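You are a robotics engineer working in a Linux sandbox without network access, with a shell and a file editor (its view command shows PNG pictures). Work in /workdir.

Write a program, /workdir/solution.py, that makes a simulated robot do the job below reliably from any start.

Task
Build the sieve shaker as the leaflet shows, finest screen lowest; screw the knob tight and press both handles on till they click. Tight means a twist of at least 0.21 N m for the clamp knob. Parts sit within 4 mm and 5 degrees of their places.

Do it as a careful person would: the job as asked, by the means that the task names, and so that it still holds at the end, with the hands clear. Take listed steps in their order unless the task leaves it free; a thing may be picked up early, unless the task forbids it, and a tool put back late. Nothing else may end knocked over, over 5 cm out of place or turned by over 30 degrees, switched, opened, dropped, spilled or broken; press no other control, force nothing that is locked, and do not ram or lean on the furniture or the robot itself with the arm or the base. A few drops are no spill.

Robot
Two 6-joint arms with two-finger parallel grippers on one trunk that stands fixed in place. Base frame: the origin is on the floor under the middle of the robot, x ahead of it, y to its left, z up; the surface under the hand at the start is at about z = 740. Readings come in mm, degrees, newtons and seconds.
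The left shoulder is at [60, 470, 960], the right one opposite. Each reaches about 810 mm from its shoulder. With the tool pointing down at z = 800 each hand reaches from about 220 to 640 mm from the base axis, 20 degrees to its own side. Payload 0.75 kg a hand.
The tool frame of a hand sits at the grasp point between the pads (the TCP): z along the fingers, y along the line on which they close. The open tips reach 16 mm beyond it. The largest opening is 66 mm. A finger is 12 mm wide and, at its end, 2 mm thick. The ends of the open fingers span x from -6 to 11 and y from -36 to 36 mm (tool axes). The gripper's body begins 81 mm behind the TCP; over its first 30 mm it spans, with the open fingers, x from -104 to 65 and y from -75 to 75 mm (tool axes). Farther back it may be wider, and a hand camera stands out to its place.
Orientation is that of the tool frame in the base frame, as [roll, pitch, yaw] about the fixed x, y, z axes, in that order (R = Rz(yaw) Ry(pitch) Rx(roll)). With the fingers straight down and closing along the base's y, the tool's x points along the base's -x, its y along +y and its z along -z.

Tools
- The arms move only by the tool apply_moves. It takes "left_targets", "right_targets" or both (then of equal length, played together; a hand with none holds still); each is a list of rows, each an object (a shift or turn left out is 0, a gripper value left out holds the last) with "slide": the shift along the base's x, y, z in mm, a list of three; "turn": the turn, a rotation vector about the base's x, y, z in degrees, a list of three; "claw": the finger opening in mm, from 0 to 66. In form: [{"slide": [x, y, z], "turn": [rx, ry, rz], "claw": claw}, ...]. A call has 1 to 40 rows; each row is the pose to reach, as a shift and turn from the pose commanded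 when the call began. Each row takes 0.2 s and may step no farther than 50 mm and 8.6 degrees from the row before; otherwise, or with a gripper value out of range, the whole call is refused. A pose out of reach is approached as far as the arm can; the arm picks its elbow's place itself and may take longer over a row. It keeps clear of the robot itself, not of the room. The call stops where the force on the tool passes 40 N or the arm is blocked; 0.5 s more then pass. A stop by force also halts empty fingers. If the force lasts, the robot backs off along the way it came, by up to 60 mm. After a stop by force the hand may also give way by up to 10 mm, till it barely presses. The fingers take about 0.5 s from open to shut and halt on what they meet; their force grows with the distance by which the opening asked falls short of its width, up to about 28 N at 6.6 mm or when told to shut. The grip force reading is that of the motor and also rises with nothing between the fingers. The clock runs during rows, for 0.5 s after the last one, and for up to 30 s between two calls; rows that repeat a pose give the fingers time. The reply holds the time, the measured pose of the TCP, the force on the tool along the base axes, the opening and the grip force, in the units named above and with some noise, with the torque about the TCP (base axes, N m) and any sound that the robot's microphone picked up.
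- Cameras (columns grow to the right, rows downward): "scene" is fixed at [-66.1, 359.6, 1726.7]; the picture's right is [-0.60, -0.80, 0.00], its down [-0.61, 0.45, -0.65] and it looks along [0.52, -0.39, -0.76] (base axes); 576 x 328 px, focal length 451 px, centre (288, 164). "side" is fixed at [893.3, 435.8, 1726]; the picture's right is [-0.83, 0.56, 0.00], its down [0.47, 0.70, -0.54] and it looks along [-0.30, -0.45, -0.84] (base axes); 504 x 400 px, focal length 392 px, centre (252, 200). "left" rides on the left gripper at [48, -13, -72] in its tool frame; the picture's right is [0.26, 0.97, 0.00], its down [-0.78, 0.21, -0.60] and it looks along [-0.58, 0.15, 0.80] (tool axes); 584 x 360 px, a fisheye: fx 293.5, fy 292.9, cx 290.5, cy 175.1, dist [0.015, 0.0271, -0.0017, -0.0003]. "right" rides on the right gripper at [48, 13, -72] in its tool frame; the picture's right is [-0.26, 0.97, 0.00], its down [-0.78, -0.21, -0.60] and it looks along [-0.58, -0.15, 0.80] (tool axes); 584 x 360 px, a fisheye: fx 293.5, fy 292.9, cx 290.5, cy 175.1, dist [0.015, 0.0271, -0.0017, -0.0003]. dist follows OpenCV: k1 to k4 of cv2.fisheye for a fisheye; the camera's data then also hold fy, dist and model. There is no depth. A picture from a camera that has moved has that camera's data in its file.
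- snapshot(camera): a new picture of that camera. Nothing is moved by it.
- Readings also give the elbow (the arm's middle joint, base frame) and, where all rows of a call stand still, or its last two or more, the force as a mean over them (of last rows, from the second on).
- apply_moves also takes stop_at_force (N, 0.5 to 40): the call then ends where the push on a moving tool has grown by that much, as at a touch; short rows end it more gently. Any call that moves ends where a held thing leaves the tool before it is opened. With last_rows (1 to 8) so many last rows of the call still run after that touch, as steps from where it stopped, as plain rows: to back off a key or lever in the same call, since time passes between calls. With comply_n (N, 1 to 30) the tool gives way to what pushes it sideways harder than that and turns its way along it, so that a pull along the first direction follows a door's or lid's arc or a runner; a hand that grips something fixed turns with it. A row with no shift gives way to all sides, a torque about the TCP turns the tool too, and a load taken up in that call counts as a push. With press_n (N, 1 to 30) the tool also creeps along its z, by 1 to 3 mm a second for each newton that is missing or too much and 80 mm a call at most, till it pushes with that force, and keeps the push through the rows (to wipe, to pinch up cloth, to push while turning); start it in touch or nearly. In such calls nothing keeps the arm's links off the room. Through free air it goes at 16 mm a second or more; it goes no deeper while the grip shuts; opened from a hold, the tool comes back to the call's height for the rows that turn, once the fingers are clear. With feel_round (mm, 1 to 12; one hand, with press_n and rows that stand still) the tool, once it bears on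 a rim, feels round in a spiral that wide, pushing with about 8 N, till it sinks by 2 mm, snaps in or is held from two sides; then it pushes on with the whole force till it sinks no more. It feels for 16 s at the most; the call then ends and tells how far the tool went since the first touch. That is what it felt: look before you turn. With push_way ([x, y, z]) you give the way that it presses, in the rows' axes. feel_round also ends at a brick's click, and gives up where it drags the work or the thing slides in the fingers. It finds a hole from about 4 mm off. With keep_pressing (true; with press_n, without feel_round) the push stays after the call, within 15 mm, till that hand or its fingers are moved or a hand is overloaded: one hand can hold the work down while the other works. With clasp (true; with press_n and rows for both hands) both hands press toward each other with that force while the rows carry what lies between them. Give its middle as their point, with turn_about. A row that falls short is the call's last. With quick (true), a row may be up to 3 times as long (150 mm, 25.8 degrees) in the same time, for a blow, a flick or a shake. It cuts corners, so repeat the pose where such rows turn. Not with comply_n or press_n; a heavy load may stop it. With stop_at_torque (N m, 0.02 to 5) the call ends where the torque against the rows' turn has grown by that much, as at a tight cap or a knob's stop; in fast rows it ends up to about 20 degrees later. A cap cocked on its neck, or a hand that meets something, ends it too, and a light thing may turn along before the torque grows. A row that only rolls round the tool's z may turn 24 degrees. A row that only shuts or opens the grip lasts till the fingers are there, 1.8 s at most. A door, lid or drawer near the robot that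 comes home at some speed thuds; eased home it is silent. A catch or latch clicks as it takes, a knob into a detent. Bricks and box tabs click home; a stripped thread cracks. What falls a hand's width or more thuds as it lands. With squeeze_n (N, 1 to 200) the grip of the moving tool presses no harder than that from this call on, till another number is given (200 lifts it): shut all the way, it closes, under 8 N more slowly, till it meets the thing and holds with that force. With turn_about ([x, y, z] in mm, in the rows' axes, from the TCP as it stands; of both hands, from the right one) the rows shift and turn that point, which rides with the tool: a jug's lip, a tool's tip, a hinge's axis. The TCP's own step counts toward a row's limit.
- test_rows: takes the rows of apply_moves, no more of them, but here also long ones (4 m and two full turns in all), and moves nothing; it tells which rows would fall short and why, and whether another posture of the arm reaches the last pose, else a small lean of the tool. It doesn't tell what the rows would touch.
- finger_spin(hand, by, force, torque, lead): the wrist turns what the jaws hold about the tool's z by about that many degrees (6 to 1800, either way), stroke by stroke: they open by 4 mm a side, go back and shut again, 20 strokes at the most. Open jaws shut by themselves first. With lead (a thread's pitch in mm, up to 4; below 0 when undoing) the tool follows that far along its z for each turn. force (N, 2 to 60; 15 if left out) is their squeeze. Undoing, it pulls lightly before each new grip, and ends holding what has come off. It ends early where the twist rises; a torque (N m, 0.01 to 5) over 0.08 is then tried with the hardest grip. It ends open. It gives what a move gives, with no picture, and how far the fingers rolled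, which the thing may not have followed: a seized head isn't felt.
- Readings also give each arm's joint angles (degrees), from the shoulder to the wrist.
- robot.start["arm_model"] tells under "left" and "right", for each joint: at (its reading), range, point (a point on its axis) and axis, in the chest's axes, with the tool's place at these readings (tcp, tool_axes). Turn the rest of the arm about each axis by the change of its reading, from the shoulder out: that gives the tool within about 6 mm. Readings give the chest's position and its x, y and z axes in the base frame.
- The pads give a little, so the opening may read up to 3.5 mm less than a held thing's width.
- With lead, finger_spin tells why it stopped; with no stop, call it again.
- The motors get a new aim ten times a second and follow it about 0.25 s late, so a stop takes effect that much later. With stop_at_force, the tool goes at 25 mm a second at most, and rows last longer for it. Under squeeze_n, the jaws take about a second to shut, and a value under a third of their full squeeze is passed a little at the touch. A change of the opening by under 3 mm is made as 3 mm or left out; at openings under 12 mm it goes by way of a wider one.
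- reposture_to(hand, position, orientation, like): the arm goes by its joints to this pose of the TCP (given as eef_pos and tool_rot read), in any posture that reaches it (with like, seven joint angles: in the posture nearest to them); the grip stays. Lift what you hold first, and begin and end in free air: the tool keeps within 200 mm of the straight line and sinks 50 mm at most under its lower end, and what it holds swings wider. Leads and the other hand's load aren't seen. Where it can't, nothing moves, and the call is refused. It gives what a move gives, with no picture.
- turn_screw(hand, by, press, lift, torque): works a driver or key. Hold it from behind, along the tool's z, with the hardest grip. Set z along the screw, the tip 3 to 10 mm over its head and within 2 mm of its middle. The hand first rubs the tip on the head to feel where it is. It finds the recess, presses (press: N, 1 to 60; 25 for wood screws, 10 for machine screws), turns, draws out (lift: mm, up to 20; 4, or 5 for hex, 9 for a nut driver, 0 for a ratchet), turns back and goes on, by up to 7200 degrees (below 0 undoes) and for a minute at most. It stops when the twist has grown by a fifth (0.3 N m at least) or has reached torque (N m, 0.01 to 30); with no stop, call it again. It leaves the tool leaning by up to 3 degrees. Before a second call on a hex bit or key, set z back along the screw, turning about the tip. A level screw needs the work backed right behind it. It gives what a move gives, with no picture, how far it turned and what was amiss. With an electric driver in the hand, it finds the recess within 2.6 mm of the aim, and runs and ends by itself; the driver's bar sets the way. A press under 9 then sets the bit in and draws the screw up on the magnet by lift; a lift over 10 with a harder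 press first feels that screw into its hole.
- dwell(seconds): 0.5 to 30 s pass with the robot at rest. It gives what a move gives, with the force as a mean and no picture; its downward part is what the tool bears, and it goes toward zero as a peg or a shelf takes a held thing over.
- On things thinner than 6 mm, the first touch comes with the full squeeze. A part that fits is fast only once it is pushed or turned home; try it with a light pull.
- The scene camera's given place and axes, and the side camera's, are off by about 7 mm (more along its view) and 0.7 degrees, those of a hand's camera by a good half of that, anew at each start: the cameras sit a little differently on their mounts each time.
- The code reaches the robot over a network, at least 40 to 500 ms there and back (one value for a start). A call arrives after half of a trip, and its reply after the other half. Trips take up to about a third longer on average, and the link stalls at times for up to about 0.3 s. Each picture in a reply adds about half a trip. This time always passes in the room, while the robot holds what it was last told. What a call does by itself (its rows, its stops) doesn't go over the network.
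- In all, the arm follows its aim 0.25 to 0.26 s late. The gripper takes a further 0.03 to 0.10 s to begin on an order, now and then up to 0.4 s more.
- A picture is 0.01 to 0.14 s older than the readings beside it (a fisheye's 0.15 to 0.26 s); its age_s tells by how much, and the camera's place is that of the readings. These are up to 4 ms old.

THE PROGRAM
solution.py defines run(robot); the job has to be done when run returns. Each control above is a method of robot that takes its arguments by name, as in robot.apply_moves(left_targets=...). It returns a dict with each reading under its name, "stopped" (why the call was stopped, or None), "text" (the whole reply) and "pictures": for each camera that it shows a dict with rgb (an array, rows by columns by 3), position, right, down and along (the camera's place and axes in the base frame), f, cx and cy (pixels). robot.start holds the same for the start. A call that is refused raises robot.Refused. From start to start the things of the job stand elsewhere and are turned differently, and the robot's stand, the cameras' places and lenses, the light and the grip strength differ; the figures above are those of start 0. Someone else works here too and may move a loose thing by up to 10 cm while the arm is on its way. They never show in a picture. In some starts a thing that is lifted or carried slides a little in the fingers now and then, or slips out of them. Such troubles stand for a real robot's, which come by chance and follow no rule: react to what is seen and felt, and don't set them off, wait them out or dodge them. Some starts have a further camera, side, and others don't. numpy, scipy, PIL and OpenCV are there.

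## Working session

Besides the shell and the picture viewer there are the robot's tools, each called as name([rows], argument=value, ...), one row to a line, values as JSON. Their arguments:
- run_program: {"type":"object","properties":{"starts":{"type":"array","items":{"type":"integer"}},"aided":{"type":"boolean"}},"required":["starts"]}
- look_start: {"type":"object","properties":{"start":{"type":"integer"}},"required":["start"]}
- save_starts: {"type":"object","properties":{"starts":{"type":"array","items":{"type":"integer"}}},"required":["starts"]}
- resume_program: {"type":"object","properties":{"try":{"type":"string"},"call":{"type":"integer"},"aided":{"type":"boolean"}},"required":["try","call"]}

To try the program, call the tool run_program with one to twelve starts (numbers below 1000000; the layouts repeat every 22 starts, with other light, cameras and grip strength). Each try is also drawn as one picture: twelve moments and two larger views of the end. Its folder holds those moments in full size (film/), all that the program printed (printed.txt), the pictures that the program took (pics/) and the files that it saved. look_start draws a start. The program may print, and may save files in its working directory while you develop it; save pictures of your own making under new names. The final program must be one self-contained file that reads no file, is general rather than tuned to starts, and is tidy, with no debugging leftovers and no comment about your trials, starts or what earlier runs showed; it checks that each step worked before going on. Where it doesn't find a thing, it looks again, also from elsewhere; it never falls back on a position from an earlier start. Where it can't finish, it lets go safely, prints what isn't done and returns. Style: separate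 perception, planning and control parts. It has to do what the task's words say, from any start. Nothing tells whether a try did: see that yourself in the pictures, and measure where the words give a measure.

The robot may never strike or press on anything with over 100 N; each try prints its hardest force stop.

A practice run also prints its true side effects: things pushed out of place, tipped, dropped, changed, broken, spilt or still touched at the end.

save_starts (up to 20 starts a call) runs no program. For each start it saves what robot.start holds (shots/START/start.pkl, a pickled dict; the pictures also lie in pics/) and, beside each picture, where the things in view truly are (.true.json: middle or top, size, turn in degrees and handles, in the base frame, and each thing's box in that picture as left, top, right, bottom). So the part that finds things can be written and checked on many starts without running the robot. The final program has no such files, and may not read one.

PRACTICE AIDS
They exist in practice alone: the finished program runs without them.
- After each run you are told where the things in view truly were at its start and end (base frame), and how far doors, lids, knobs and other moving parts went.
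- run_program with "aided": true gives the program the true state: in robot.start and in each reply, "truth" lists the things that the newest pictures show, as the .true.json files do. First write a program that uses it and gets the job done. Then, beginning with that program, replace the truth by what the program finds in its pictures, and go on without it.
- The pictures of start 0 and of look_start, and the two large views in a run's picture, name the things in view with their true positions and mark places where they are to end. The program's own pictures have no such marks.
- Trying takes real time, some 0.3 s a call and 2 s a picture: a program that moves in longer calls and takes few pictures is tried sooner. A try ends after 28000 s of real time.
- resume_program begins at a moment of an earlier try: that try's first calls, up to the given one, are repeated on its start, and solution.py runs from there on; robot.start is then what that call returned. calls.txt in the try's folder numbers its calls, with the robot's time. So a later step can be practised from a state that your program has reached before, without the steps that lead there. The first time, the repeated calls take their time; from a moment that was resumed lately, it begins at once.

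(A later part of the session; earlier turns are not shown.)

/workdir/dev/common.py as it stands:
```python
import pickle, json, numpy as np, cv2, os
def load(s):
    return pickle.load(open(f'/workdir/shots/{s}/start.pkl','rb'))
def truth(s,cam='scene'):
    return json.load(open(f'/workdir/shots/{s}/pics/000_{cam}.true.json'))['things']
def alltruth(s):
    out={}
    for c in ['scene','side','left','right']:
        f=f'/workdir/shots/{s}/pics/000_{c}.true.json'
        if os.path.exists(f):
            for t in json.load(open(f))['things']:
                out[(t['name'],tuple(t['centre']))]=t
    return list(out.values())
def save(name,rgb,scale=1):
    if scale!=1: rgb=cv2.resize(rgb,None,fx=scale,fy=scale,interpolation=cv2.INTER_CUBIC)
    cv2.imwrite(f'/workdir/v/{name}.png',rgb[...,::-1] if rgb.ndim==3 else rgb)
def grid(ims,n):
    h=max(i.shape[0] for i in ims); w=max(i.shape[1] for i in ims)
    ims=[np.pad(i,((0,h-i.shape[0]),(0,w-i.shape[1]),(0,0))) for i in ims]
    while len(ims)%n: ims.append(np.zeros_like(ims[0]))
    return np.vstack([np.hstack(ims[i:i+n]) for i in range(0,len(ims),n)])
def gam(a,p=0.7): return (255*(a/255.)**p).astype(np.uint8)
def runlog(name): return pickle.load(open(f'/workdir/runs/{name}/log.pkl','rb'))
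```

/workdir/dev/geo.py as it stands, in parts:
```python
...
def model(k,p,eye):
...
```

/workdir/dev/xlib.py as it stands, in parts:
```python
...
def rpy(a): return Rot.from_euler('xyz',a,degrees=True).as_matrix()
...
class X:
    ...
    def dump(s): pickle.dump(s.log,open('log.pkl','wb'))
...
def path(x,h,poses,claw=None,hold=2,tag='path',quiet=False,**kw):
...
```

```bash
mkdir -p /workdir/src && cd /workdir/src && cat > a_geometry.py <<'EOF'
"""Builds the sieve shaker: pan, screens and hoops, cover, washer, clamp knob and handles.

Lengths are in mm and angles in degrees.  A pose is a 4 x 4 matrix in the robot's base frame.
"""
import itertools

import cv2
import numpy as np
from scipy.spatial.transform import Rotation

# ======================================================================================
# Geometry
# ======================================================================================

TABLE = 740.0
UP = np.array([0.0, 0.0, 1.0])
DOWN = np.diag([-1.0, 1.0, -1.0])


def norm(v):
    return float(np.linalg.norm(v))


def skew(v):
    return np.array([[0.0, -v[2], v[1]], [v[2], 0.0, -v[0]], [-v[1], v[0], 0.0]])


def turn(vector):
    """The rotation matrix of a rotation vector."""
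    return cv2.Rodrigues(np.radians(np.array(vector, float)))[0]


def turn_of(matrix):
    """The rotation vector of a rotation matrix."""
    axis = 0.5 * np.array([matrix[2, 1] - matrix[1, 2], matrix[0, 2] - matrix[2, 0], matrix[1, 0] - matrix[0, 1]])
    sine, cosine = norm(axis), 0.5 * (np.trace(matrix) - 1)
    if cosine < -0.99:
        return Rotation.from_matrix(matrix).as_rotvec(degrees=True)
    return np.degrees(axis * np.arctan2(sine, cosine) / max(sine, 1e-12))


def about_y(angle):
    c, s = np.cos(np.radians(angle)), np.sin(np.radians(angle))
    return np.array([[c, 0.0, s], [0.0, 1.0, 0.0], [-s, 0.0, c]])


def about_z(angle):
    c, s = np.cos(np.radians(angle)), np.sin(np.radians(angle))
    return np.array([[c, -s, 0.0], [s, c, 0.0], [0.0, 0.0, 1.0]])


def pose(position=(0, 0, 0), axes=None):
    result = np.eye(4)
    result[:3, 3] = position
    if axes is not None:
        result[:3, :3] = axes
    return result


def inverse(frame):
    return pose(-frame[:3, :3].T @ frame[:3, 3], frame[:3, :3].T)


def apply(frame, points):
    return np.asarray(points, float) @ frame[:3, :3].T + frame[:3, 3]


def shifted(frame, shift):
    return pose(frame[:3, 3] + shift, frame[:3, :3])


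def nudged(frame, step):
    """The pose after a shift and a turn (six numbers) in its own axes."""
    return frame @ pose(step[:3], turn(step[3:]))


def difference(first, second):
    """The six numbers that nudge the first pose onto the second."""
    step = inverse(first) @ second
    return np.r_[step[:3, 3], turn_of(step[:3, :3])]


def blend(first, second, share):
    spin = turn_of(second[:3, :3] @ first[:3, :3].T)
    return pose(first[:3, 3] + share * (second[:3, 3] - first[:3, 3]), turn(share * spin) @ first[:3, :3])


def tool_axes(heading, lean):
    """Fingers that lean from straight down toward a heading and close level, across it."""
    return about_z(heading) @ about_y(-lean) @ DOWN


def bearing(vector):
    return float(np.degrees(np.arctan2(vector[1], vector[0])))


def direction(angle):
    return about_z(angle)[:, 0]


def wrapped(angle, period=360.0):
    return (angle + period / 2) % period - period / 2


def tilt(frame):
    return float(np.degrees(np.arccos(np.clip(frame[2, 2], -1, 1))))


def orthonormal(matrix):
    u, _, vt = np.linalg.svd(matrix)
    return u @ vt


class ArmModel:
    """Kinematics of one arm, as its motors read it and as it truly stands.

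    `error` holds the gap between the two: joint zeros (6), the shoulder's place (3) and
    tilt (2), the give of four joints under gravity (4) and the camera's seat (6).
    """

    UPPER, CRANK, FORE, HAND = 305.85, 11.23, 300.0, 199.7
    ERROR_SPREAD = np.array([1.6] * 6 + [4.0] * 3 + [0.4] * 2 + [0.1, 0.1, 0.4, 0.4] + [3.0] * 3 + [0.3] * 3)
    SEAT = slice(15, 21)
    LOW = np.array([-120.0, -45.0, 31.0, -160.0, 16.0, -165.0])
    HIGH = np.array([120.0, 65.0, 165.0, 160.0, 118.0, 165.0])

    def __init__(self, side):
        self.side = side
        self.sign = 1.0 if side == "right" else -1.0
        self.shoulder = np.array([60.0, -470.0 * self.sign, 960.0])
        self.error = np.zeros(len(self.ERROR_SPREAD))
        s = self.sign
        axes = np.array([[-0.2559 * s, 0.9667, 0], [-0.7757, -0.2053 * s, -0.5968], [-0.5769, -0.1528 * s, 0.8024]])
        self.drawn_seat = pose((48.5, 13.1 * s, -72.7), orthonormal(axes.T))

    def links(self, joints):
        """The elbow, the wrist, the six joint axes and the tool's pose."""
        waist = about_z(joints[0])
        elbow = self.shoulder + waist @ about_y(joints[1] + self.CRANK)[:, 2] * self.UPPER
        forearm = waist @ about_y(joints[1] + joints[2])
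        wrist = elbow + forearm[:, 2] * self.FORE
        rolled = forearm @ about_z(joints[3])
        hand = rolled @ about_y(joints[4]) @ about_z(joints[5])
        axes = np.array([UP, waist[:, 1], waist[:, 1], forearm[:, 2], rolled[:, 1], hand[:, 2]])
        return elbow, wrist, axes, pose(wrist + hand[:, 2] * self.HAND, hand)

    def read_pose(self, joints):
        return self.links(joints)[3]

    def read_joints(self, tool):
        """The joints for a tool pose, with the wrist's pitch positive; None if out of reach."""
        reach = tool[:3, 3] - tool[:3, 2] * self.HAND - self.shoulder
        cosine = (reach @ reach - self.UPPER ** 2 - self.FORE ** 2) / (2 * self.UPPER * self.FORE)
        if abs(cosine) > 1:
            return None
        bend = np.arccos(cosine)
        rise = np.arctan2(np.hypot(*reach[:2]), reach[2]) - np.arctan2(self.FORE * np.sin(bend), self.UPPER + self.FORE * cosine)
        waist, shoulder, elbow = bearing(reach), np.degrees(rise) - self.CRANK, np.degrees(bend) + self.CRANK
        hand = (about_z(waist) @ about_y(shoulder + elbow)).T @ tool[:3, :3]
        return np.array([waist, shoulder, elbow, bearing(hand[:, 2]), tilt(hand), bearing([-hand[2, 0], hand[2, 1]])])

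    def weight_torques(self, joints):
        """What gravity puts on each joint, in N m."""
        elbow, wrist, axes, tool = self.links(joints)
        masses = np.array([0.8, 0.55, 0.45, 0.12, 0.6]) * 9.81e-3
        centres = np.array([0.35 * self.shoulder + 0.65 * elbow, 0.6 * elbow + 0.4 * wrist, 0.15 * elbow + 0.85 * wrist,
                            wrist + 50 * tool[:3, 2], wrist + 110 * tool[:3, 2] - 22 * tool[:3, 0]])
        torques = np.zeros(6)
        for joint, pivot, first in ((1, self.shoulder, 0), (2, elbow, 1), (3, wrist, 3), (4, wrist, 3)):
            lever = masses[first:] @ (centres[first:] - pivot)
            torques[joint] = axes[joint, 1] * lever[0] - axes[joint, 0] * lever[1]
        return torques

    def _stand(self, error):
        return pose(self.shoulder + error[6:9], turn([error[9], error[10], 0])) @ pose(-self.shoulder)

    def _joint_gap(self, joints, error):
        return error[:6] + np.r_[0, error[11:15], 0] * self.weight_torques(joints)

    def true_pose(self, joints, error=None):
        error = self.error if error is None else error
        return self._stand(error) @ self.read_pose(joints + self._joint_gap(joints, error))

    def seat(self, error=None):
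        """The camera's pose in the tool's frame."""
        step = (self.error if error is None else error)[self.SEAT]
        return pose(self.drawn_seat[:3, 3] + step[:3], turn(step[3:]) @ self.drawn_seat[:3, :3])

    def camera_pose(self, joints, error=None):
        return self.true_pose(joints, error) @ self.seat(error)

    def joints_for(self, tool):
        """The joint readings at which the tool truly has this pose; None if out of reach."""
        joints = self.read_joints(inverse(self._stand(self.error)) @ tool)
        return None if joints is None else joints - self._joint_gap(joints, self.error)

    def room(self, joints):
        """How many degrees the joints keep from the range in which the arm moves well."""
        return -np.inf if joints is None else float(min((joints - self.LOW).min(), (self.HIGH - joints).min()))


EOF
cd /workdir/dev; cat > cal0.py <<'EOF'
import sys; sys.path.insert(0,'../src')
from a_geometry import *
import pickle
from scipy.optimize import least_squares
np.set_printoptions(precision=2,suppress=True,linewidth=200)
D=[d for d in pickle.load(open('D.pkl','rb')) if d['sc']>.45 and d['med']<.7 and d['sd'][:3].max()<.6]
out={}
for s in range(3):
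  for h in('right','left'):
    E=[d for d in D if d['s']==s and d['h']==h]; m=ArmModel(h); Q=[m.read_joints(pose(d['pr'],d['Rr'])) for d in E]
    x=E[0]['x']
    def res(e):
        e=np.r_[e,x]; return np.r_[np.concatenate([difference(m.camera_pose(q,e),pose(d['pc'],d['Rc']))/[.4,.4,.4,.13,.13,.13] for q,d in zip(Q,E)])]
    f=least_squares(lambda e:np.r_[res(e),e/m.ERROR_SPREAD[:15]*.7],np.zeros(15),loss='soft_l1'); r=res(f.x).reshape(-1,6)*[.4,.4,.4,.13,.13,.13]
    print(s,h,len(E),f.x,1.48*np.median(abs(r),0)); out[s,h]=np.r_[f.x,x]
pickle.dump(out,open('cal.pkl','wb'))
# friction
from common import runlog
from xlib import rpy
for s in range(3):
  L=runlog('005_start%d'%s)
  for h in('right','left'):
    A=[]; m=ArmModel(h)
    for i,r in enumerate(L[:-1]):
        if 'rows' in r and r['rows'][0]==h and L[i+1].get('pictures') and len(r['rows'][1])>6:
            P=r['rows'][1]; qc=m.read_joints(pose(*P[-1])); qp=m.read_joints(pose(*P[-7])); q=m.read_joints(pose(r[h+'_eef_pos'],rpy(r[h+'_tool_rot'])))
            A.append((q-qc,(qc-qp)/3,m.weight_torques(qc)))
    e,v,t=map(np.array,zip(*A)); o=[]
    for j in range(6):
        k=abs(v[:,j])>.3; M=np.c_[np.sign(v[:,j]),t[:,j],np.sign(v[:,j])*abs(t[:,j])*(j in(1,2))][k]; x=np.linalg.lstsq(M,e[k,j],rcond=None)[0]; o.append('%s %.2f'%(x,np.std(e[k,j]-M@x)))
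    print(s,h,len(e),' | '.join(o))
print(t.mean(0))
EOF
python3 cal0.py
```

```text
0 right 36 [ 0.02 -0.52 -0.07 -0.32  2.39  1.04  7.02  0.88 -1.2   0.    0.57  0.   -0.04 -0.15 -0.01] [1.07 0.32 0.33 0.12 0.21 0.11]
0 left 31 [ 0.47  0.02  0.19 -1.32  1.11 -1.69  5.49  0.23 -0.01 -0.24 -0.1  -0.01  0.1   0.02 -0.02] [0.49 0.53 0.46 0.13 0.17 0.09]
1 right 32 [-0.33 -0.5   0.4   1.1   0.56 -0.26  3.48 -0.99 -1.09  0.07  0.14  0.02 -0.03 -0.37 -0.11] [0.66 0.32 0.39 0.12 0.14 0.09]
1 left 25 [-0.75  0.2   0.3   2.44  0.03  1.26  0.47 -2.47 -1.18  0.23 -0.39  0.01 -0.06 -0.25 -0.04] [0.79 0.49 0.64 0.08 0.11 0.16]
2 right 35 [ 0.11 -0.38  0.2  -0.66  0.8   1.12  1.79  0.99 -1.22  0.01  0.14  0.02 -0.07 -0.38 -0.21] [0.53 0.46 0.42 0.15 0.12 0.12]
2 left 30 [ 0.51 -0.78  0.37 -1.67  0.39 -1.11  2.65  1.11 -2.31 -0.31  0.36  0.02 -0.03 -0.16 -0.04] [0.65 0.59 0.51 0.22 0.17 0.12]
0 right 33 [-0.03  0.    0.  ] 0.09 | [-0.1   0.14 -0.08] 0.14 | [-0.31  0.13 -0.03] 0.23 | [-0.1   0.55  0.  ] 0.19 | [-0.21  0.03  0.  ] 0.19 | [-0.16  0.    0.  ] 0.23
0 left 25 [-0.02  0.    0.  ] 0.11 | [-0.42  0.14 -0.05] 0.15 | [-0.55  0.13  0.06] 0.29 | [-0.19  0.6   0.  ] 0.23 | [-0.07  0.32  0.  ] 0.23 | [-0.2  0.   0. ] 0.26
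1 right 27 [-0.09  0.    0.  ] 0.12 | [-0.23  0.13 -0.07] 0.13 | [-0.22  0.18 -0.07] 0.16 | [-0.18  0.64  0.  ] 0.22 | [-0.13 -0.44  0.  ] 0.18 | [-0.28  0.    0.  ] 0.24
1 left 21 [-0.01  0.    0.  ] 0.14 | [-1.31  0.12  0.05] 0.18 | [-1.41  0.16  0.28] 0.26 | [-0.12  0.78  0.  ] 0.23 | [-0.18  0.12  0.  ] 0.23 | [-0.16  0.    0.  ] 0.27
2 right 28 [-0.07  0.    0.  ] 0.10 | [-0.39  0.13 -0.05] 0.17 | [ 0.28  0.1  -0.17] 0.30 | [-0.15  0.74  0.  ] 0.20 | [-0.14  0.23  0.  ] 0.22 | [-0.24  0.    0.  ] 0.28
2 left 27 [-0.02  0.    0.  ] 0.13 | [-0.06  0.14 -0.1 ] 0.14 | [-0.51  0.14  0.01] 0.33 | [-0.32  0.45  0.  ] 0.24 | [-0.32  0.02  0.  ] 0.26 | [-0.31  0.    0.  ] 0.29
[ 0.    9.44  3.95 -0.09  0.22  0.  ]
```

```bash
cd /workdir/src && cat > d_control.py <<'EOF'
# ======================================================================================
# Control
# ======================================================================================

class Trouble(Exception):
    """A step did not work."""


class Link:
    """Calls the robot and keeps its newest readings."""

    def __init__(self, robot):
        self.robot = robot
        self.readings = robot.start

    def call(self, name, **arguments):
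        try:
            self.readings = getattr(self.robot, name)(**arguments)
        except self.robot.Refused as refusal:
            raise Trouble(f"the robot refused {name}: {refusal}")
        return self.readings

    def picture(self, camera):
        return self.robot.snapshot(camera=camera)["pictures"][camera]


class Arm:
    """Moves one arm to true poses, allowing for the sag and the friction of its joints."""

    SAG = np.array([0.0, 0.135, 0.13, 0.6, 0.2, 0.0])
    FRICTION = np.array([0.08, 0.3, 0.3, 0.17, 0.18, 0.2])
    FRICTION_BY_LOAD = np.array([0.0, 0.05, 0.02, 0.0, 0.0, 0.0])

    def __init__(self, link, side):
        self.link, self.side = link, side
        self.model = ArmModel(side)
        self.aim = self.read_pose()
        self.aim_known = False
        self.trim = np.zeros(6)

    def reading(self, name):
        return self.link.readings[f"{self.side}_{name}"]

    def read_pose(self):
        return pose(self.reading("eef_pos"), Rotation.from_euler("xyz", self.reading("tool_rot"), degrees=True).as_matrix())

    def joints(self):
        return self.model.read_joints(self.read_pose())

    def pose(self):
        return self.model.true_pose(self.joints())

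    def width(self):
        return float(self.reading("width"))

    def _aim_for(self, joints, sense):
        load = self.model.weight_torques(joints)
        lead = sense * (self.FRICTION + self.FRICTION_BY_LOAD * abs(load)) - self.SAG * load + self.trim
        return self.model.read_pose(joints + lead)

    def anchor(self):
        """In free air: commands the present pose outright, since rows count from the commanded one."""
        if not self.aim_known:
            aim = self._aim_for(self.joints(), 0)
            self.link.call("reposture_to", hand=self.side, position=aim[:3, 3].tolist(), like=list(self.reading("joint angles")),
                           orientation=Rotation.from_matrix(aim[:3, :3]).as_euler("xyz", degrees=True).tolist())
            self.aim, self.aim_known = aim, True

    def send(self, aims, claw=None, **options):
        """Plays commanded poses; tells whether all of them ran."""
        for first in range(0, len(aims), 40):
            batch = aims[first:first + 40]
            rows = [{"slide": (aim[:3, 3] - self.aim[:3, 3]).tolist(), "turn": turn_of(aim[:3, :3] @ self.aim[:3, :3].T).tolist()}
                    for aim in batch]
            if claw is not None:
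                rows = [dict(row, claw=float(claw)) for row in rows]
            reply = self.link.call("apply_moves", **{self.side + "_targets": rows}, **options)
            if reply["stopped"] or "out of reach" in reply["text"]:
                self.aim, self.aim_known = self._aim_for(self.joints(), 0), False
                return False
            self.aim = batch[-1]
        return True

    def follow(self, path, claw=None, rest=1, relax=False, **options):
        """Runs through joint readings, one a row.  Relaxed, it ends with no strain against friction."""
        aims, previous, last_aim = [], self.joints(), self.aim
        for joints in path:
            # A joint has to be led by its friction; one that stands already right is left alone.
            moving = abs(joints - previous) > 0.03
            sense = np.where(moving, np.sign(joints - previous), sense if aims else 0)
            previous = np.where(moving, joints, previous)
            aim = self._aim_for(joints, sense)
            step = difference(last_aim, aim)
            pieces = int(np.ceil(max(norm(step[:3]) / 48, norm(step[3:]) / 8.2, 1)))
            aims += [blend(last_aim, aim, (k + 1) / pieces) for k in range(pieces)]
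            last_aim = aim
        aims += [last_aim] * rest + ([self._aim_for(path[-1], 0)] if relax else [])
        return self.send(aims, claw, **options)

    def grip(self, opening, rows=3, **options):
        self.send([self.aim] * rows, opening, **options)
        return self.width()


EOF
cd /workdir/dev; cat > devlib.py <<'EOF'

import pickle, time, os
np.set_printoptions(precision=2,suppress=True,linewidth=200)
class Rec:
    def __init__(s,robot): s.r=robot; s.start=robot.start; s.Refused=robot.Refused; s.log=[dict(robot.start,call='start',args={},tag='')]; s.tag=''; s.truth={}; s._t(robot.start)
    def _t(s,r):
        for t in r.get('truth',[]):
            L=s.truth.setdefault(t['name'],[]); L[:]=[o for o in L if np.hypot(*(np.array(o['centre'])-t['centre'])[:2])>20 and t['name'].startswith('wooden')]+[t]
    def __getattr__(s,n):
        def f(**k):
            r=getattr(s.r,n)(**k); s.log.append(dict(r,call=n,args=k,tag=s.tag)); s._t(r)
            odd=[l for l in r['text'].split('\n') if not l.startswith(('t:','left_','right_','chest','left joints','right joints')) and n!='snapshot']
            if odd: print('  #',len(s.log)-1,s.tag,' | '.join(odd)[:300])
            return r
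        return f
    def dump(s): pickle.dump(s.log,open('log.pkl','wb'))
def jpath(m,q0,q1,step=35,astep=7):
    n=1
    while True:
        u=np.arange(n+1)/n; u=u+0.6*np.sin(np.pi*u)/np.pi
        Q=[q0+(q1-q0)*k for k in u]; P=[m.read_pose(q) for q in Q]; D=np.array([difference(a,b) for a,b in zip(P,P[1:])])
        if np.linalg.norm(D[:,:3],axis=1).max()<step and np.linalg.norm(D[:,3:],axis=1).max()<astep and abs(np.diff(Q,axis=0)).max()<12: return Q[1:]
        n+=1
def jgo(a,T,**k):
    q=a.model.joints_for(T); assert a.model.room(q)>-3,(q,); return a.follow(jpath(a.model,a.joints(),q),**k)
def lgo(a,T,step=15,**k):
    T0=a.pose(); d=difference(T0,T); n=int(np.ceil(max(norm(d[:3])/step,norm(d[3:])/4,1))); u=np.arange(1,n+1)/n
    Q=[a.model.joints_for(blend(T0,T,x)) for x in u]; assert all(a.model.room(q)>-6 for q in Q),Q
    return a.follow(Q,**k)
def err(a,T): P=a.pose(); return np.r_[P[:3,3]-T[:3,3],turn_of(P[:3,:3]@T[:3,:3].T)]
def setup(robot,s=None):
    R=Rec(robot); link=Link(R); A={h:Arm(link,h) for h in('left','right')}
    if s is not None:
        C=pickle.load(open('/workdir/dev/cal.pkl','rb'))
        for h in A: A[h].model.error=C[s,h]
    return R,link,A['left'],A['right']
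EOF
cat > x2.py <<'EOF'
def run(robot):
    R,link,l,r=setup(robot,0)
    try:
        l.anchor(); r.anchor()
        jgo(l,pose((300,350,1020),tool_axes(-20,0)))
        rng=np.random.default_rng(0)
        for k in range(6):
            T=pose(np.array([570,-190,980])+rng.normal(size=3)*[20,20,5],tool_axes(28+(k%2)*30,45))
            R.tag='far'; jgo(r,shifted(T,[-60,-40,50])); jgo(r,shifted(T,[0,0,25])); print('far',err(r,shifted(T,[0,0,25])))
            R.tag='down'; lgo(r,T,step=8); print(' down',err(r,T))
            for i in range(4):
                R.tag='fine'; lgo(r,T); print('  fine',err(r,T))
            for i in range(3):
                T=shifted(T,[0,0,-4]); R.tag='step'; lgo(r,T,step=2); print('  step',err(r,T))
    finally: R.dump()
EOF
cat > mk.sh <<'EOF'
#!/bin/bash
cd /workdir; cat src/[a-e]_*.py dev/devlib.py dev/$1.py > solution.py
EOF
chmod +x mk.sh; ./mk.sh x2
```

```text
(no output)
```

run_program(starts=[0], aided=true)

```text
start 0: the program ran to its end; ended at 87 s after 63 calls; force stops 0; side effects: none; picture: runs/007_start0/film.png
truly, at the start (base frame, mm): shaker base middle [570.0, -106.0, 837.0], turned -95.0 degrees; catch pan middle [485.0, 127.0, 755.0], turned -57.0 degrees; fine screen middle [716.0, -507.0, 755.0], turned -94.0 degrees; wooden hoop middle [736.0, 308.0, 755.0], turned -90.0 degrees; medium screen middle [530.0, 342.0, 755.0], turned -95.0 degrees; wooden hoop middle [412.0, -500.0, 755.0], turned -95.0 degrees; coarse screen middle [357.0, -231.0, 755.0], turned -98.0 degrees; wooden hoop middle [643.0, 171.0, 755.0], turned -102.0 degrees; shaker cover middle [631.0, -335.0, 754.0], turned -93.0 degrees; thick washer middle [427.0, -44.0, 745.0], turned -98.0 degrees; clamp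 knob middle [429.0, -125.0, 754.0], turned -78.0 degrees; wooden handle middle [405.0, 17.0, 776.0], turned -69.0 degrees; wooden handle middle [486.0, -274.0, 776.0], turned -79.0 degrees
truly, at the end (base frame, mm): shaker base middle [570.0, -106.0, 837.0], turned -95.0 degrees; catch pan middle [485.0, 127.0, 755.0], turned -57.0 degrees; fine screen middle [716.0, -507.0, 755.0], turned -94.0 degrees; wooden hoop middle [736.0, 308.0, 755.0], turned -90.0 degrees; medium screen middle [530.0, 342.0, 755.0], turned -95.0 degrees; wooden hoop middle [412.0, -500.0, 755.0], turned -95.0 degrees; coarse screen middle [357.0, -231.0, 755.0], turned -98.0 degrees; wooden hoop middle [643.0, 171.0, 755.0], turned -102.0 degrees; shaker cover middle [631.0, -335.0, 754.0], turned -93.0 degrees; thick washer middle [427.0, -44.0, 745.0], turned -98.0 degrees; clamp knob middle [429.0, -125.0, 754.0], turned -78.0 degrees; wooden handle middle [405.0, 17.0, 776.0], turned -69.0 degrees; wooden handle middle [486.0, -274.0, 776.0], turned -79.0 degrees; shaker leaflet middle [844.0, -143.0, 873.0], turned -81.0 degrees
far [ 0.29 -1.13 -0.26 -0.09 -0.12 -0.05]
 down [ 0.57 -0.56  0.79  0.03 -0.05 -0.09]
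  fine [ 0.29 -0.8   0.4  -0.09 -0.01 -0.17]
  fine [ 0.4  -0.87 -1.22  0.01 -0.18 -0.17]
  fine [-0.49  0.81  0.41  0.01  0.16  0.31]
  fine [ 0.44 -1.36 -0.4  -0.17 -0.17 -0.33]
  step [-0.17  0.88  0.56  0.26 -0.15  0.29]
  step [-0.37  0.48 -0.24  0.21 -0.06  0.18]
  step [ 1.3  -0.6   0.95  0.06 -0.26 -0.16]
far [-0.05  0.17 -0.19  0.1   0.17 -0.06]
 down [ 0.29  1.2   0.74  0.28 -0.26  0.27]
  fine [-0.82 -0.07 -1.07  0.03  0.36 -0.11]
  fine [-0.21  0.14  0.41  0.1   0.08 -0.03]
  fine [ 0.9   0.15  0.99 -0.04 -0.4   0.17]
  fine [ 0.29  0.35  0.91  0.09 -0.16  0.16]
  step [ 0.48  1.18  1.49  0.33 -0.2   0.25]
  step [ 0.38 -0.15  0.52 -0.07 -0.36  0.3 ]
  step [ 0.79 -0.36  1.24 -0.06 -0.36  0.01]
far [ 0.08 -0.89  0.53  0.01 -0.08  0.05]
 down [ 0.6  -0.55  0.79  0.05 -0.05 -0.07]
  fine [ 0.42 -0.48 -0.2  -0.01 -0.09 -0.16]
  fine [-0.04  0.08  0.51 -0.15  0.07  0.3 ]
  fine [ 0.9   1.    1.67  0.16 -0.33  0.27]
  fine [ 0.14 -1.22 -1.09 -0.07 -0.01 -0.37]
  step [-0.21 -0.62 -0.01 -0.11 -0.03  0.09]
  step [ 0.11 -0.22  1.38 -0.12 -0.15  0.11]
  step [ 0.29  0.13  1.57 -0.06 -0.11  0.19]
far [-1.03 -0.4  -0.2   0.08 -0.25  0.06]
 down [ 0.11  0.33  0.86  0.28 -0.23  0.11]
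  fine [-0.1  -0.23 -1.06  0.05  0.22 -0.11]
  fine [ 0.19  0.37  0.05 -0.05 -0.19  0.46]
  fine [ 0.2  -0.15 -0.08 -0.12 -0.08  0.13]
  fine [ 0.1   0.41  0.37  0.32  0.07 -0.01]
  step [ 0.1  -0.03  0.58 -0.   -0.13  0.04]
  step [ 0.49  0.68  1.07  0.16 -0.13  0.23]
  step [ 0.18  0.81  0.65  0.19 -0.14  0.24]
far [ 0.75 -0.66 -0.77  0.04  0.03  0.14]
 down [ 0.61 -0.09  0.3   0.06 -0.44 -0.07]
  fine [-0.17 -0.6  -1.04 -0.28  0.17 -0.17]
  fine [ 0.42 -0.56 -0.37 -0.17  0.   -0.06]
  fine [ 0.43 -0.67 -0.27 -0.23 -0.03 -0.03]
  fine [ 0.33 -0.67 -0.17 -0.23 -0.03 -0.03]
  step [ 0.83  0.4   0.99  0.21 -0.13 -0.06]
  step [ 0.06  0.18  0.1   0.15 -0.05 -0.07]
  step [ 0.56  0.41  0.37  0.2  -0.13  0.03]
far [-0.31 -0.7  -0.38 -0.08  0.15 -0.08]
 down [ 0.85 -0.02  0.06  0.15 -0.17 -0.21]
  fine [ 0.24 -0.55 -0.45  0.04  0.06 -0.27]
  fine [ 0.43 -0.1   0.95  0.01 -0.    0.06]
  fine [ 0.13  0.99  1.31  0.42 -0.15  0.24]
  fine [-0.07  0.59  0.41  0.36 -0.04  0.11]
  step [-0.08  0.14  0.15 -0.04 -0.2   0.47]
  step [ 0.12 -0.4   1.06 -0.06 -0.02  0.11]
  step [ 0.31 -0.    0.93  0.01  0.03  0.1 ]
```

```bash
cd /workdir/dev; cat >> devlib.py <<'EOF'
def at(heading,lean,point,p): A=tool_axes(heading,lean); return pose(np.array(p,float)-A@point,A)
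def snap(R,c,tag=None):
    if tag: R.tag=tag
    return R.snapshot(camera=c)
def settle(a,T,tol=.5,n=6):
    for i in range(n):
        e=err(a,T)
        if norm(e[:2])<tol: break
        lgo(a,T)
    return err(a,T)
def tr(R,n,i=0): t=R.truth[n][i]; return t['centre'],t['yaw'],t['tilt'],t['foot_top_z']
EOF
cat > x3.py <<'EOF'
def run(robot):
    R,link,l,r=setup(robot,0)
    try:
        l.anchor(); r.anchor()
        jgo(l,pose((400,150,1020),tool_axes(-40,20)))
        jgo(l,pose((480,20,930),tool_axes(-65,62)))
        G=np.array([4,0,7.])
        c=np.array([631,-335,740+28-7.]); T=at(-15,45,G,c)
        jgo(r,shifted(T,[0,0,70]),claw=52); snap(R,'right','pre'); lgo(r,T); print('at',err(r,T)); snap(R,'right','open')
        print('w',r.grip(0)); snap(R,'right','shut')
        lgo(r,shifted(T,[0,0,225])); snap(R,'right','held');print('w',r.width(),tr(R,'shaker cover'),r.pose()[:3,3]+r.pose()[:3,:3]@G)
        rod=np.array([570,-106,934.6])
        def over(dx,dy,h): return at(62,45,G,rod+[dx,dy,h+21])
        jgo(r,over(0,0,40)); snap(R,'left','under'); snap(R,'right')
        for dx,dy in((0,0),(1.5,0),(3,0),(0,3),(-4.5,0)):
            R.tag='try'; lgo(r,over(dx,dy,10)); print('settle',dx,dy,settle(r,over(dx,dy,10))); snap(R,'left','above'); snap(R,'right')
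            for h in(4,-2,-8,-14,-22):
                lgo(r,over(dx,dy,h),step=3); print('  ',h,err(r,over(dx,dy,h)),r.reading('force'))
            snap(R,'left','in'); snap(R,'right'); print(tr(R,'shaker base'),tr(R,'shaker cover'))
            lgo(r,over(dx,dy,20),step=6)
    finally: R.dump()
EOF
./mk.sh x3; cat > sh.py <<'EOF'
import sys
from common import *
L=runlog(sys.argv[1]); P=[(i,r['tag'],c,p['rgb']) for i,r in enumerate(L) for c,p in r.get('pictures',{}).items() if i]
sel=sys.argv[2] if len(sys.argv)>2 else ':'
if ':' in sel: P=eval('P[%s]'%sel)
elif sel[0].isdigit(): P=[p for p in P if p[0] in eval('['+sel+']')]
else: P=[p for p in P if any(s in p[1]+'/'+p[2] for s in sel.split(','))]
n=int(sys.argv[3]) if len(sys.argv)>3 else 3; s=float(sys.argv[4]) if len(sys.argv)>4 else 1
out=[]
for i,t,c,im in P[:24]:
    im=gam(im[::-1,::-1] if c in('left','right') else im); im=cv2.resize(im,None,fx=s,fy=s,interpolation=cv2.INTER_CUBIC if s>1 else cv2.INTER_AREA); cv2.putText(im,f'{i} {t} {c}',(4,14),0,.5,(255,255,0),1); out.append(im)
save('a',grid(out,n)); print(len(P))
EOF
```

```text
(no output)
```

run_program(starts=[0], aided=true)

```text
start 0: the program ran to its end; ended at 86 s after 79 calls; force stops 0; side effects: none; picture: runs/008_start0/film.png
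truly, at the start (base frame, mm): shaker base middle [570.0, -106.0, 837.0], turned -95.0 degrees; catch pan middle [485.0, 127.0, 755.0], turned -57.0 degrees; fine screen middle [716.0, -507.0, 755.0], turned -94.0 degrees; wooden hoop middle [736.0, 308.0, 755.0], turned -90.0 degrees; medium screen middle [530.0, 342.0, 755.0], turned -95.0 degrees; wooden hoop middle [412.0, -500.0, 755.0], turned -95.0 degrees; coarse screen middle [357.0, -231.0, 755.0], turned -98.0 degrees; wooden hoop middle [643.0, 171.0, 755.0], turned -102.0 degrees; shaker cover middle [631.0, -335.0, 754.0], turned -93.0 degrees; thick washer middle [427.0, -44.0, 745.0], turned -98.0 degrees; clamp knob middle [429.0, -125.0, 754.0], turned -78.0 degrees; wooden handle middle [405.0, 17.0, 776.0], turned -69.0 degrees; wooden handle middle [486.0, -274.0, 776.0], turned -79.0 degrees
truly, at the end (base frame, mm): shaker base middle [570.0, -106.0, 837.0], turned -95.0 degrees; catch pan middle [485.0, 127.0, 755.0], turned -57.0 degrees; fine screen middle [716.0, -507.0, 755.0], turned -94.0 degrees; wooden hoop middle [736.0, 308.0, 755.0], turned -90.0 degrees; medium screen middle [530.0, 342.0, 755.0], turned -95.0 degrees; wooden hoop middle [412.0, -500.0, 755.0], turned -95.0 degrees; coarse screen middle [357.0, -231.0, 755.0], turned -98.0 degrees; wooden hoop middle [643.0, 171.0, 755.0], turned -102.0 degrees; shaker cover middle [550.0, -357.0, 754.0], turned -93.0 degrees; thick washer middle [427.0, -44.0, 745.0], turned -98.0 degrees; clamp knob middle [429.0, -125.0, 754.0], turned -78.0 degrees; wooden handle middle [405.0, 17.0, 776.0], turned -69.0 degrees; wooden handle middle [486.0, -274.0, 776.0], turned -79.0 degrees; shaker leaflet middle [844.0, -143.0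, 873.0], turned -81.0 degrees
at [-0.2   0.73  0.74 -0.04 -0.03  0.1 ]
w 0.0
w 0.0 ([550.0, -357.0, 754.0], -93.0, 0, [740.0, 769.0]) [ 630.68 -333.09  984.12]
settle 0 0 [ 0.24 -0.41 -0.64 -0.02 -0.04 -0.17]
   4 [-0.03  0.73  0.97  0.3   0.06  0.17] [2.0, 0.8, 4.1]
   -2 [-0.05  0.07  1.1   0.12 -0.14  0.1 ] [-1.1, -1.4, 2.2]
   -8 [ 0.82  0.46  1.35  0.02 -0.16  0.14] [2.1, 2.2, 3.3]
   -14 [ 0.38  0.91  2.72  0.12 -0.27  0.29] [2.3, 0.9, 4.0]
   -22 [ 0.95  2.86  8.4   0.81 -0.81  0.2 ] [3.9, 4.2, 6.4]
([570.0, -106.0, 837.0], -95.0, 0, [740.0, 935.0]) ([550.0, -357.0, 754.0], -93.0, 0, [740.0, 769.0])
settle 1.5 0 [-0.06  0.3  -0.15 -0.15  0.18 -0.04]
   4 [-0.1   0.02  0.42  0.05 -0.2   0.01] [0.6, 0.0, 4.1]
   -2 [ 0.16  0.29  1.79  0.24 -0.36  0.06] [1.4, -0.2, 4.1]
   -8 [ 0.21  0.44  1.56  0.3  -0.29  0.05] [1.8, 0.2, 4.3]
   -14 [ 0.17  0.7   2.14  0.4  -0.4   0.1 ] [1.9, 1.3, 3.9]
   -22 [ 1.36  2.22  7.98  1.04 -0.78 -0.25] [-3.7, -1.3, 5.3]
([570.0, -106.0, 837.0], -95.0, 0, [740.0, 935.0]) ([550.0, -357.0, 754.0], -93.0, 0, [740.0, 769.0])
settle 3 0 [ 0.35  0.14 -0.06 -0.    0.03 -0.21]
   4 [ 0.01  0.02  1.19  0.07 -0.37 -0.04] [1.4, 0.0, 3.7]
   -2 [-0.04 -0.04  1.47  0.11 -0.37  0.08] [0.9, 0.9, 3.8]
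   -8 [ 0.23  0.31  2.13  0.23 -0.42  0.  ] [1.9, 1.3, 3.8]
   -14 [ 0.38  0.35  1.31  0.18 -0.37  0.12] [1.4, 1.0, 3.5]
   -22 [ 1.46  1.16  8.17  0.83 -0.75 -0.03] [-0.6, -0.5, 7.2]
([570.0, -106.0, 837.0], -95.0, 0, [740.0, 935.0]) ([550.0, -357.0, 754.0], -93.0, 0, [740.0, 769.0])
settle 0 3 [ 0.46  0.14  0.55  0.1  -0.25  0.08]
   4 [ 0.32 -0.05  1.2   0.09 -0.08 -0.06] [2.7, 0.6, 3.0]
   -2 [ 0.38 -0.22  0.77  0.06  0.03 -0.07] [2.2, 0.9, 2.9]
   -8 [ 0.74  0.12  0.62  0.09  0.03 -0.15] [1.0, 0.5, 2.2]
   -14 [-0.01  0.28  1.41  0.22 -0.02 -0.03] [1.2, 0.3, 3.5]
   -22 [ 1.36  1.81  7.18  0.81 -0.52 -0.02] [1.5, 0.6, 7.1]
([570.0, -106.0, 837.0], -95.0, 0, [740.0, 935.0]) ([550.0, -357.0, 754.0], -93.0, 0, [740.0, 769.0])
settle -4.5 0 [-0.18 -0.29 -1.08 -0.03  0.13 -0.02]
   4 [ 0.2  -0.06  1.85  0.   -0.33  0.17] [2.3, 1.3, 3.2]
   -2 [ 0.25 -0.07  1.24  0.14 -0.37  0.2 ] [1.9, 0.1, 3.9]
   -8 [ 0.   -0.42 -0.59  0.02 -0.22  0.09] [2.5, 1.2, 3.8]
   -14 [ 0.98  0.63  3.25  0.35 -0.52  0.06] [2.8, 0.8, 4.7]
   -22 [ 0.25  2.24  8.02  0.62 -0.49  0.12] [0.9, 0.8, 8.7]
([570.0, -106.0, 837.0], -95.0, 0, [740.0, 935.0]) ([550.0, -357.0, 754.0], -93.0, 0, [740.0, 769.0])
```

```bash
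cd /workdir/dev; cat >> devlib.py <<'EOF'
def pick(R,a,name,head,lean,G,z,claw=52,i=0,off=(0,0),high=70):
    for k in range(3):
        c=np.array(tr(R,name,i)[0]); T=at(head,lean,G,[c[0]+off[0],c[1]+off[1],740+z])
        jgo(a,shifted(T,[0,0,high]),claw=claw); snap(R,a.side,'pre')
        if norm(np.array(tr(R,name,i)[0])-c)<2: break
    lgo(a,T); settle(a,T,.8,3); snap(R,a.side,'open'); print('w',a.grip(0),a.reading('grip_force')); snap(R,a.side,'shut'); return T
EOF
python3 - <<'EOF'
s=open('x3.py').read()
a=s.index("        c=np.array([631"); b=s.index("        lgo(r,shifted(T,[0,0,225]))")
open('x3.py','w').write(s[:a]+"        T=pick(R,r,'shaker cover',-20,45,G,21)\n"+s[b:])
EOF
./mk.sh x3
```

```text
(no output)
```

run_program(starts=[0], aided=true)

```text
start 0: the program ran to its end; ended at 81 s after 73 calls; force stops 0; side effects: sv lid is still touched; picture: runs/009_start0/film.png
truly, at the start (base frame, mm): shaker base middle [570.0, -106.0, 837.0], turned -95.0 degrees; catch pan middle [485.0, 127.0, 755.0], turned -57.0 degrees; fine screen middle [716.0, -507.0, 755.0], turned -94.0 degrees; wooden hoop middle [736.0, 308.0, 755.0], turned -90.0 degrees; medium screen middle [530.0, 342.0, 755.0], turned -95.0 degrees; wooden hoop middle [412.0, -500.0, 755.0], turned -95.0 degrees; coarse screen middle [357.0, -231.0, 755.0], turned -98.0 degrees; wooden hoop middle [643.0, 171.0, 755.0], turned -102.0 degrees; shaker cover middle [631.0, -335.0, 754.0], turned -93.0 degrees; thick washer middle [427.0, -44.0, 745.0], turned -98.0 degrees; clamp knob middle [429.0, -125.0, 754.0], turned -78.0 degrees; wooden handle middle [405.0, 17.0, 776.0], turned -69.0 degrees; wooden handle middle [486.0, -274.0, 776.0], turned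 -79.0 degrees
truly, at the end (base frame, mm): shaker base middle [570.0, -106.0, 837.0], turned -95.0 degrees; catch pan middle [485.0, 127.0, 755.0], turned -57.0 degrees; fine screen middle [716.0, -507.0, 755.0], turned -94.0 degrees; wooden hoop middle [736.0, 308.0, 755.0], turned -90.0 degrees; medium screen middle [530.0, 342.0, 755.0], turned -95.0 degrees; wooden hoop middle [412.0, -500.0, 755.0], turned -95.0 degrees; coarse screen middle [357.0, -231.0, 755.0], turned -98.0 degrees; wooden hoop middle [643.0, 171.0, 755.0], turned -102.0 degrees; shaker cover middle [566.0, -106.0, 965.0], turned -7.0 degrees; thick washer middle [427.0, -44.0, 745.0], turned -98.0 degrees; clamp knob middle [429.0, -125.0, 754.0], turned -78.0 degrees; wooden handle middle [405.0, 17.0, 776.0], turned -69.0 degrees; wooden handle middle [486.0, -274.0, 776.0], turned -79.0 degrees; shaker leaflet middle [844.0, -143.0, 873.0], turned -81.0 degrees
w 28.9 27.9
w 28.9 ([631.0, -333.0, 976.0], -90.0, 0, [961.0, 991.0]) [ 630.86 -333.53  982.6 ]
settle 0 0 [-0.37 -0.14 -0.51 -0.02  0.2  -0.06]
   4 [-0.11  0.27  0.74 -0.1  -0.05  0.28] [1.4, 1.3, 3.5]
   -2 [ 0.45  0.45  0.41  0.   -0.16  0.33] [2.5, 0.5, 3.9]
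   -8 [ 0.11  0.59  0.48  0.06 -0.1   0.22] [1.8, 0.7, 2.0]
   -14 [ 1.38  0.35  5.72  0.54 -0.32  0.14] [0.5, -0.4, 8.4]
   -22 [ 0.31 -0.13  0.25  0.15 -0.1   0.17] [2.4, 0.3, 2.5]
([570.0, -106.0, 837.0], -95.0, 0, [740.0, 935.0]) ([570.0, -106.0, 927.0], -8.0, 0, [912.0, 942.0])
settle 1.5 0 [-0.17  0.24 -0.42 -0.05  0.13  0.07]
   4 [ 0.21  0.06  0.41 -0.09  0.01 -0.06] [1.9, 0.4, 3.1]
   -2 [-0.25  0.2   0.69 -0.05  0.01  0.17] [1.0, 0.5, 2.6]
   -8 [-0.28  0.45  0.65 -0.01  0.01  0.08] [2.8, 0.2, 3.2]
   -14 [ 1.29  0.14  6.59  0.7  -0.18 -0.25] [1.6, 0.2, 9.5]
   -22 [ 3.69 -0.11 14.72  1.43 -0.84 -0.62] [-1.4, -3.4, 13.0]
([572.0, -106.0, 839.0], -95.0, 1, [740.0, 937.0]) ([575.0, -106.0, 942.0], -8.0, 1, [926.0, 958.0])
settle 3 0 [ 0.33  0.14  0.17 -0.02 -0.04  0.23]
   4 [ 0.3  -0.14  0.01 -0.11 -0.05  0.07] [2.8, 0.8, 3.9]
   -2 [ 0.05  0.    0.28 -0.08 -0.05  0.19] [2.9, 1.7, 4.0]
   -8 [0.3  0.85 1.77 0.26 0.1  0.2 ] [1.6, 0.8, 5.7]
   -14 [ 2.1   1.42  7.68  0.88 -0.27 -0.15] [1.9, -0.3, 11.0]
   -22 [ 3.29  0.96 15.71  1.51 -0.88 -0.52] [-0.3, -2.3, 13.7]
([572.0, -106.0, 839.0], -95.0, 1, [740.0, 937.0]) ([576.0, -105.0, 943.0], -8.0, 0, [928.0, 958.0])
settle 0 3 [-0.35  0.2  -1.24 -0.09  0.07 -0.01]
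   4 [-0.71 -0.13 -1.65 -0.04  0.07  0.22] [2.1, 1.0, 2.8]
   -2 [ 0.17  0.05  0.08  0.17 -0.25  0.02] [1.8, 0.5, 3.3]
   -8 [ 0.32  0.01  1.05  0.29 -0.29  0.05] [1.3, 0.3, 3.3]
   -14 [ 2.52 -0.92  6.97  0.88 -0.5  -0.47] [2.1, -0.7, 10.0]
   -22 [ 4.92 -1.81 14.68  1.44 -1.01 -0.97] [0.9, -3.0, 14.2]
([572.0, -106.0, 839.0], -95.0, 1, [740.0, 937.0]) ([575.0, -105.0, 942.0], -8.0, 1, [927.0, 958.0])
settle -4.5 0 [-0.09  0.42 -3.17 -0.09  0.24 -0.05]
   4 [-0.2  -0.96 -2.35 -0.23  0.16 -0.38] [3.5, 1.9, 2.1]
   -2 [ 0.78 -0.54  0.47 -0.11 -0.11 -0.38] [1.3, 0.1, 3.6]
   -8 [ 1.44 -0.05  1.84  0.14 -0.37 -0.3 ] [3.4, 1.5, 2.6]
   -14 [ 3.03  0.33  5.97  0.51 -0.84 -0.47] [5.3, 2.2, 5.4]
   -22 [ 2.36 -0.13  2.28  0.1  -0.39 -0.43] [4.5, 2.3, 3.8]
([569.0, -106.0, 838.0], -95.0, 0, [740.0, 936.0]) ([568.0, -106.0, 929.0], -7.0, 2, [912.0, 947.0])
```

```bash
cd /workdir/dev; python3 sh.py 009_start0 0:12 3
```

```text
12
```

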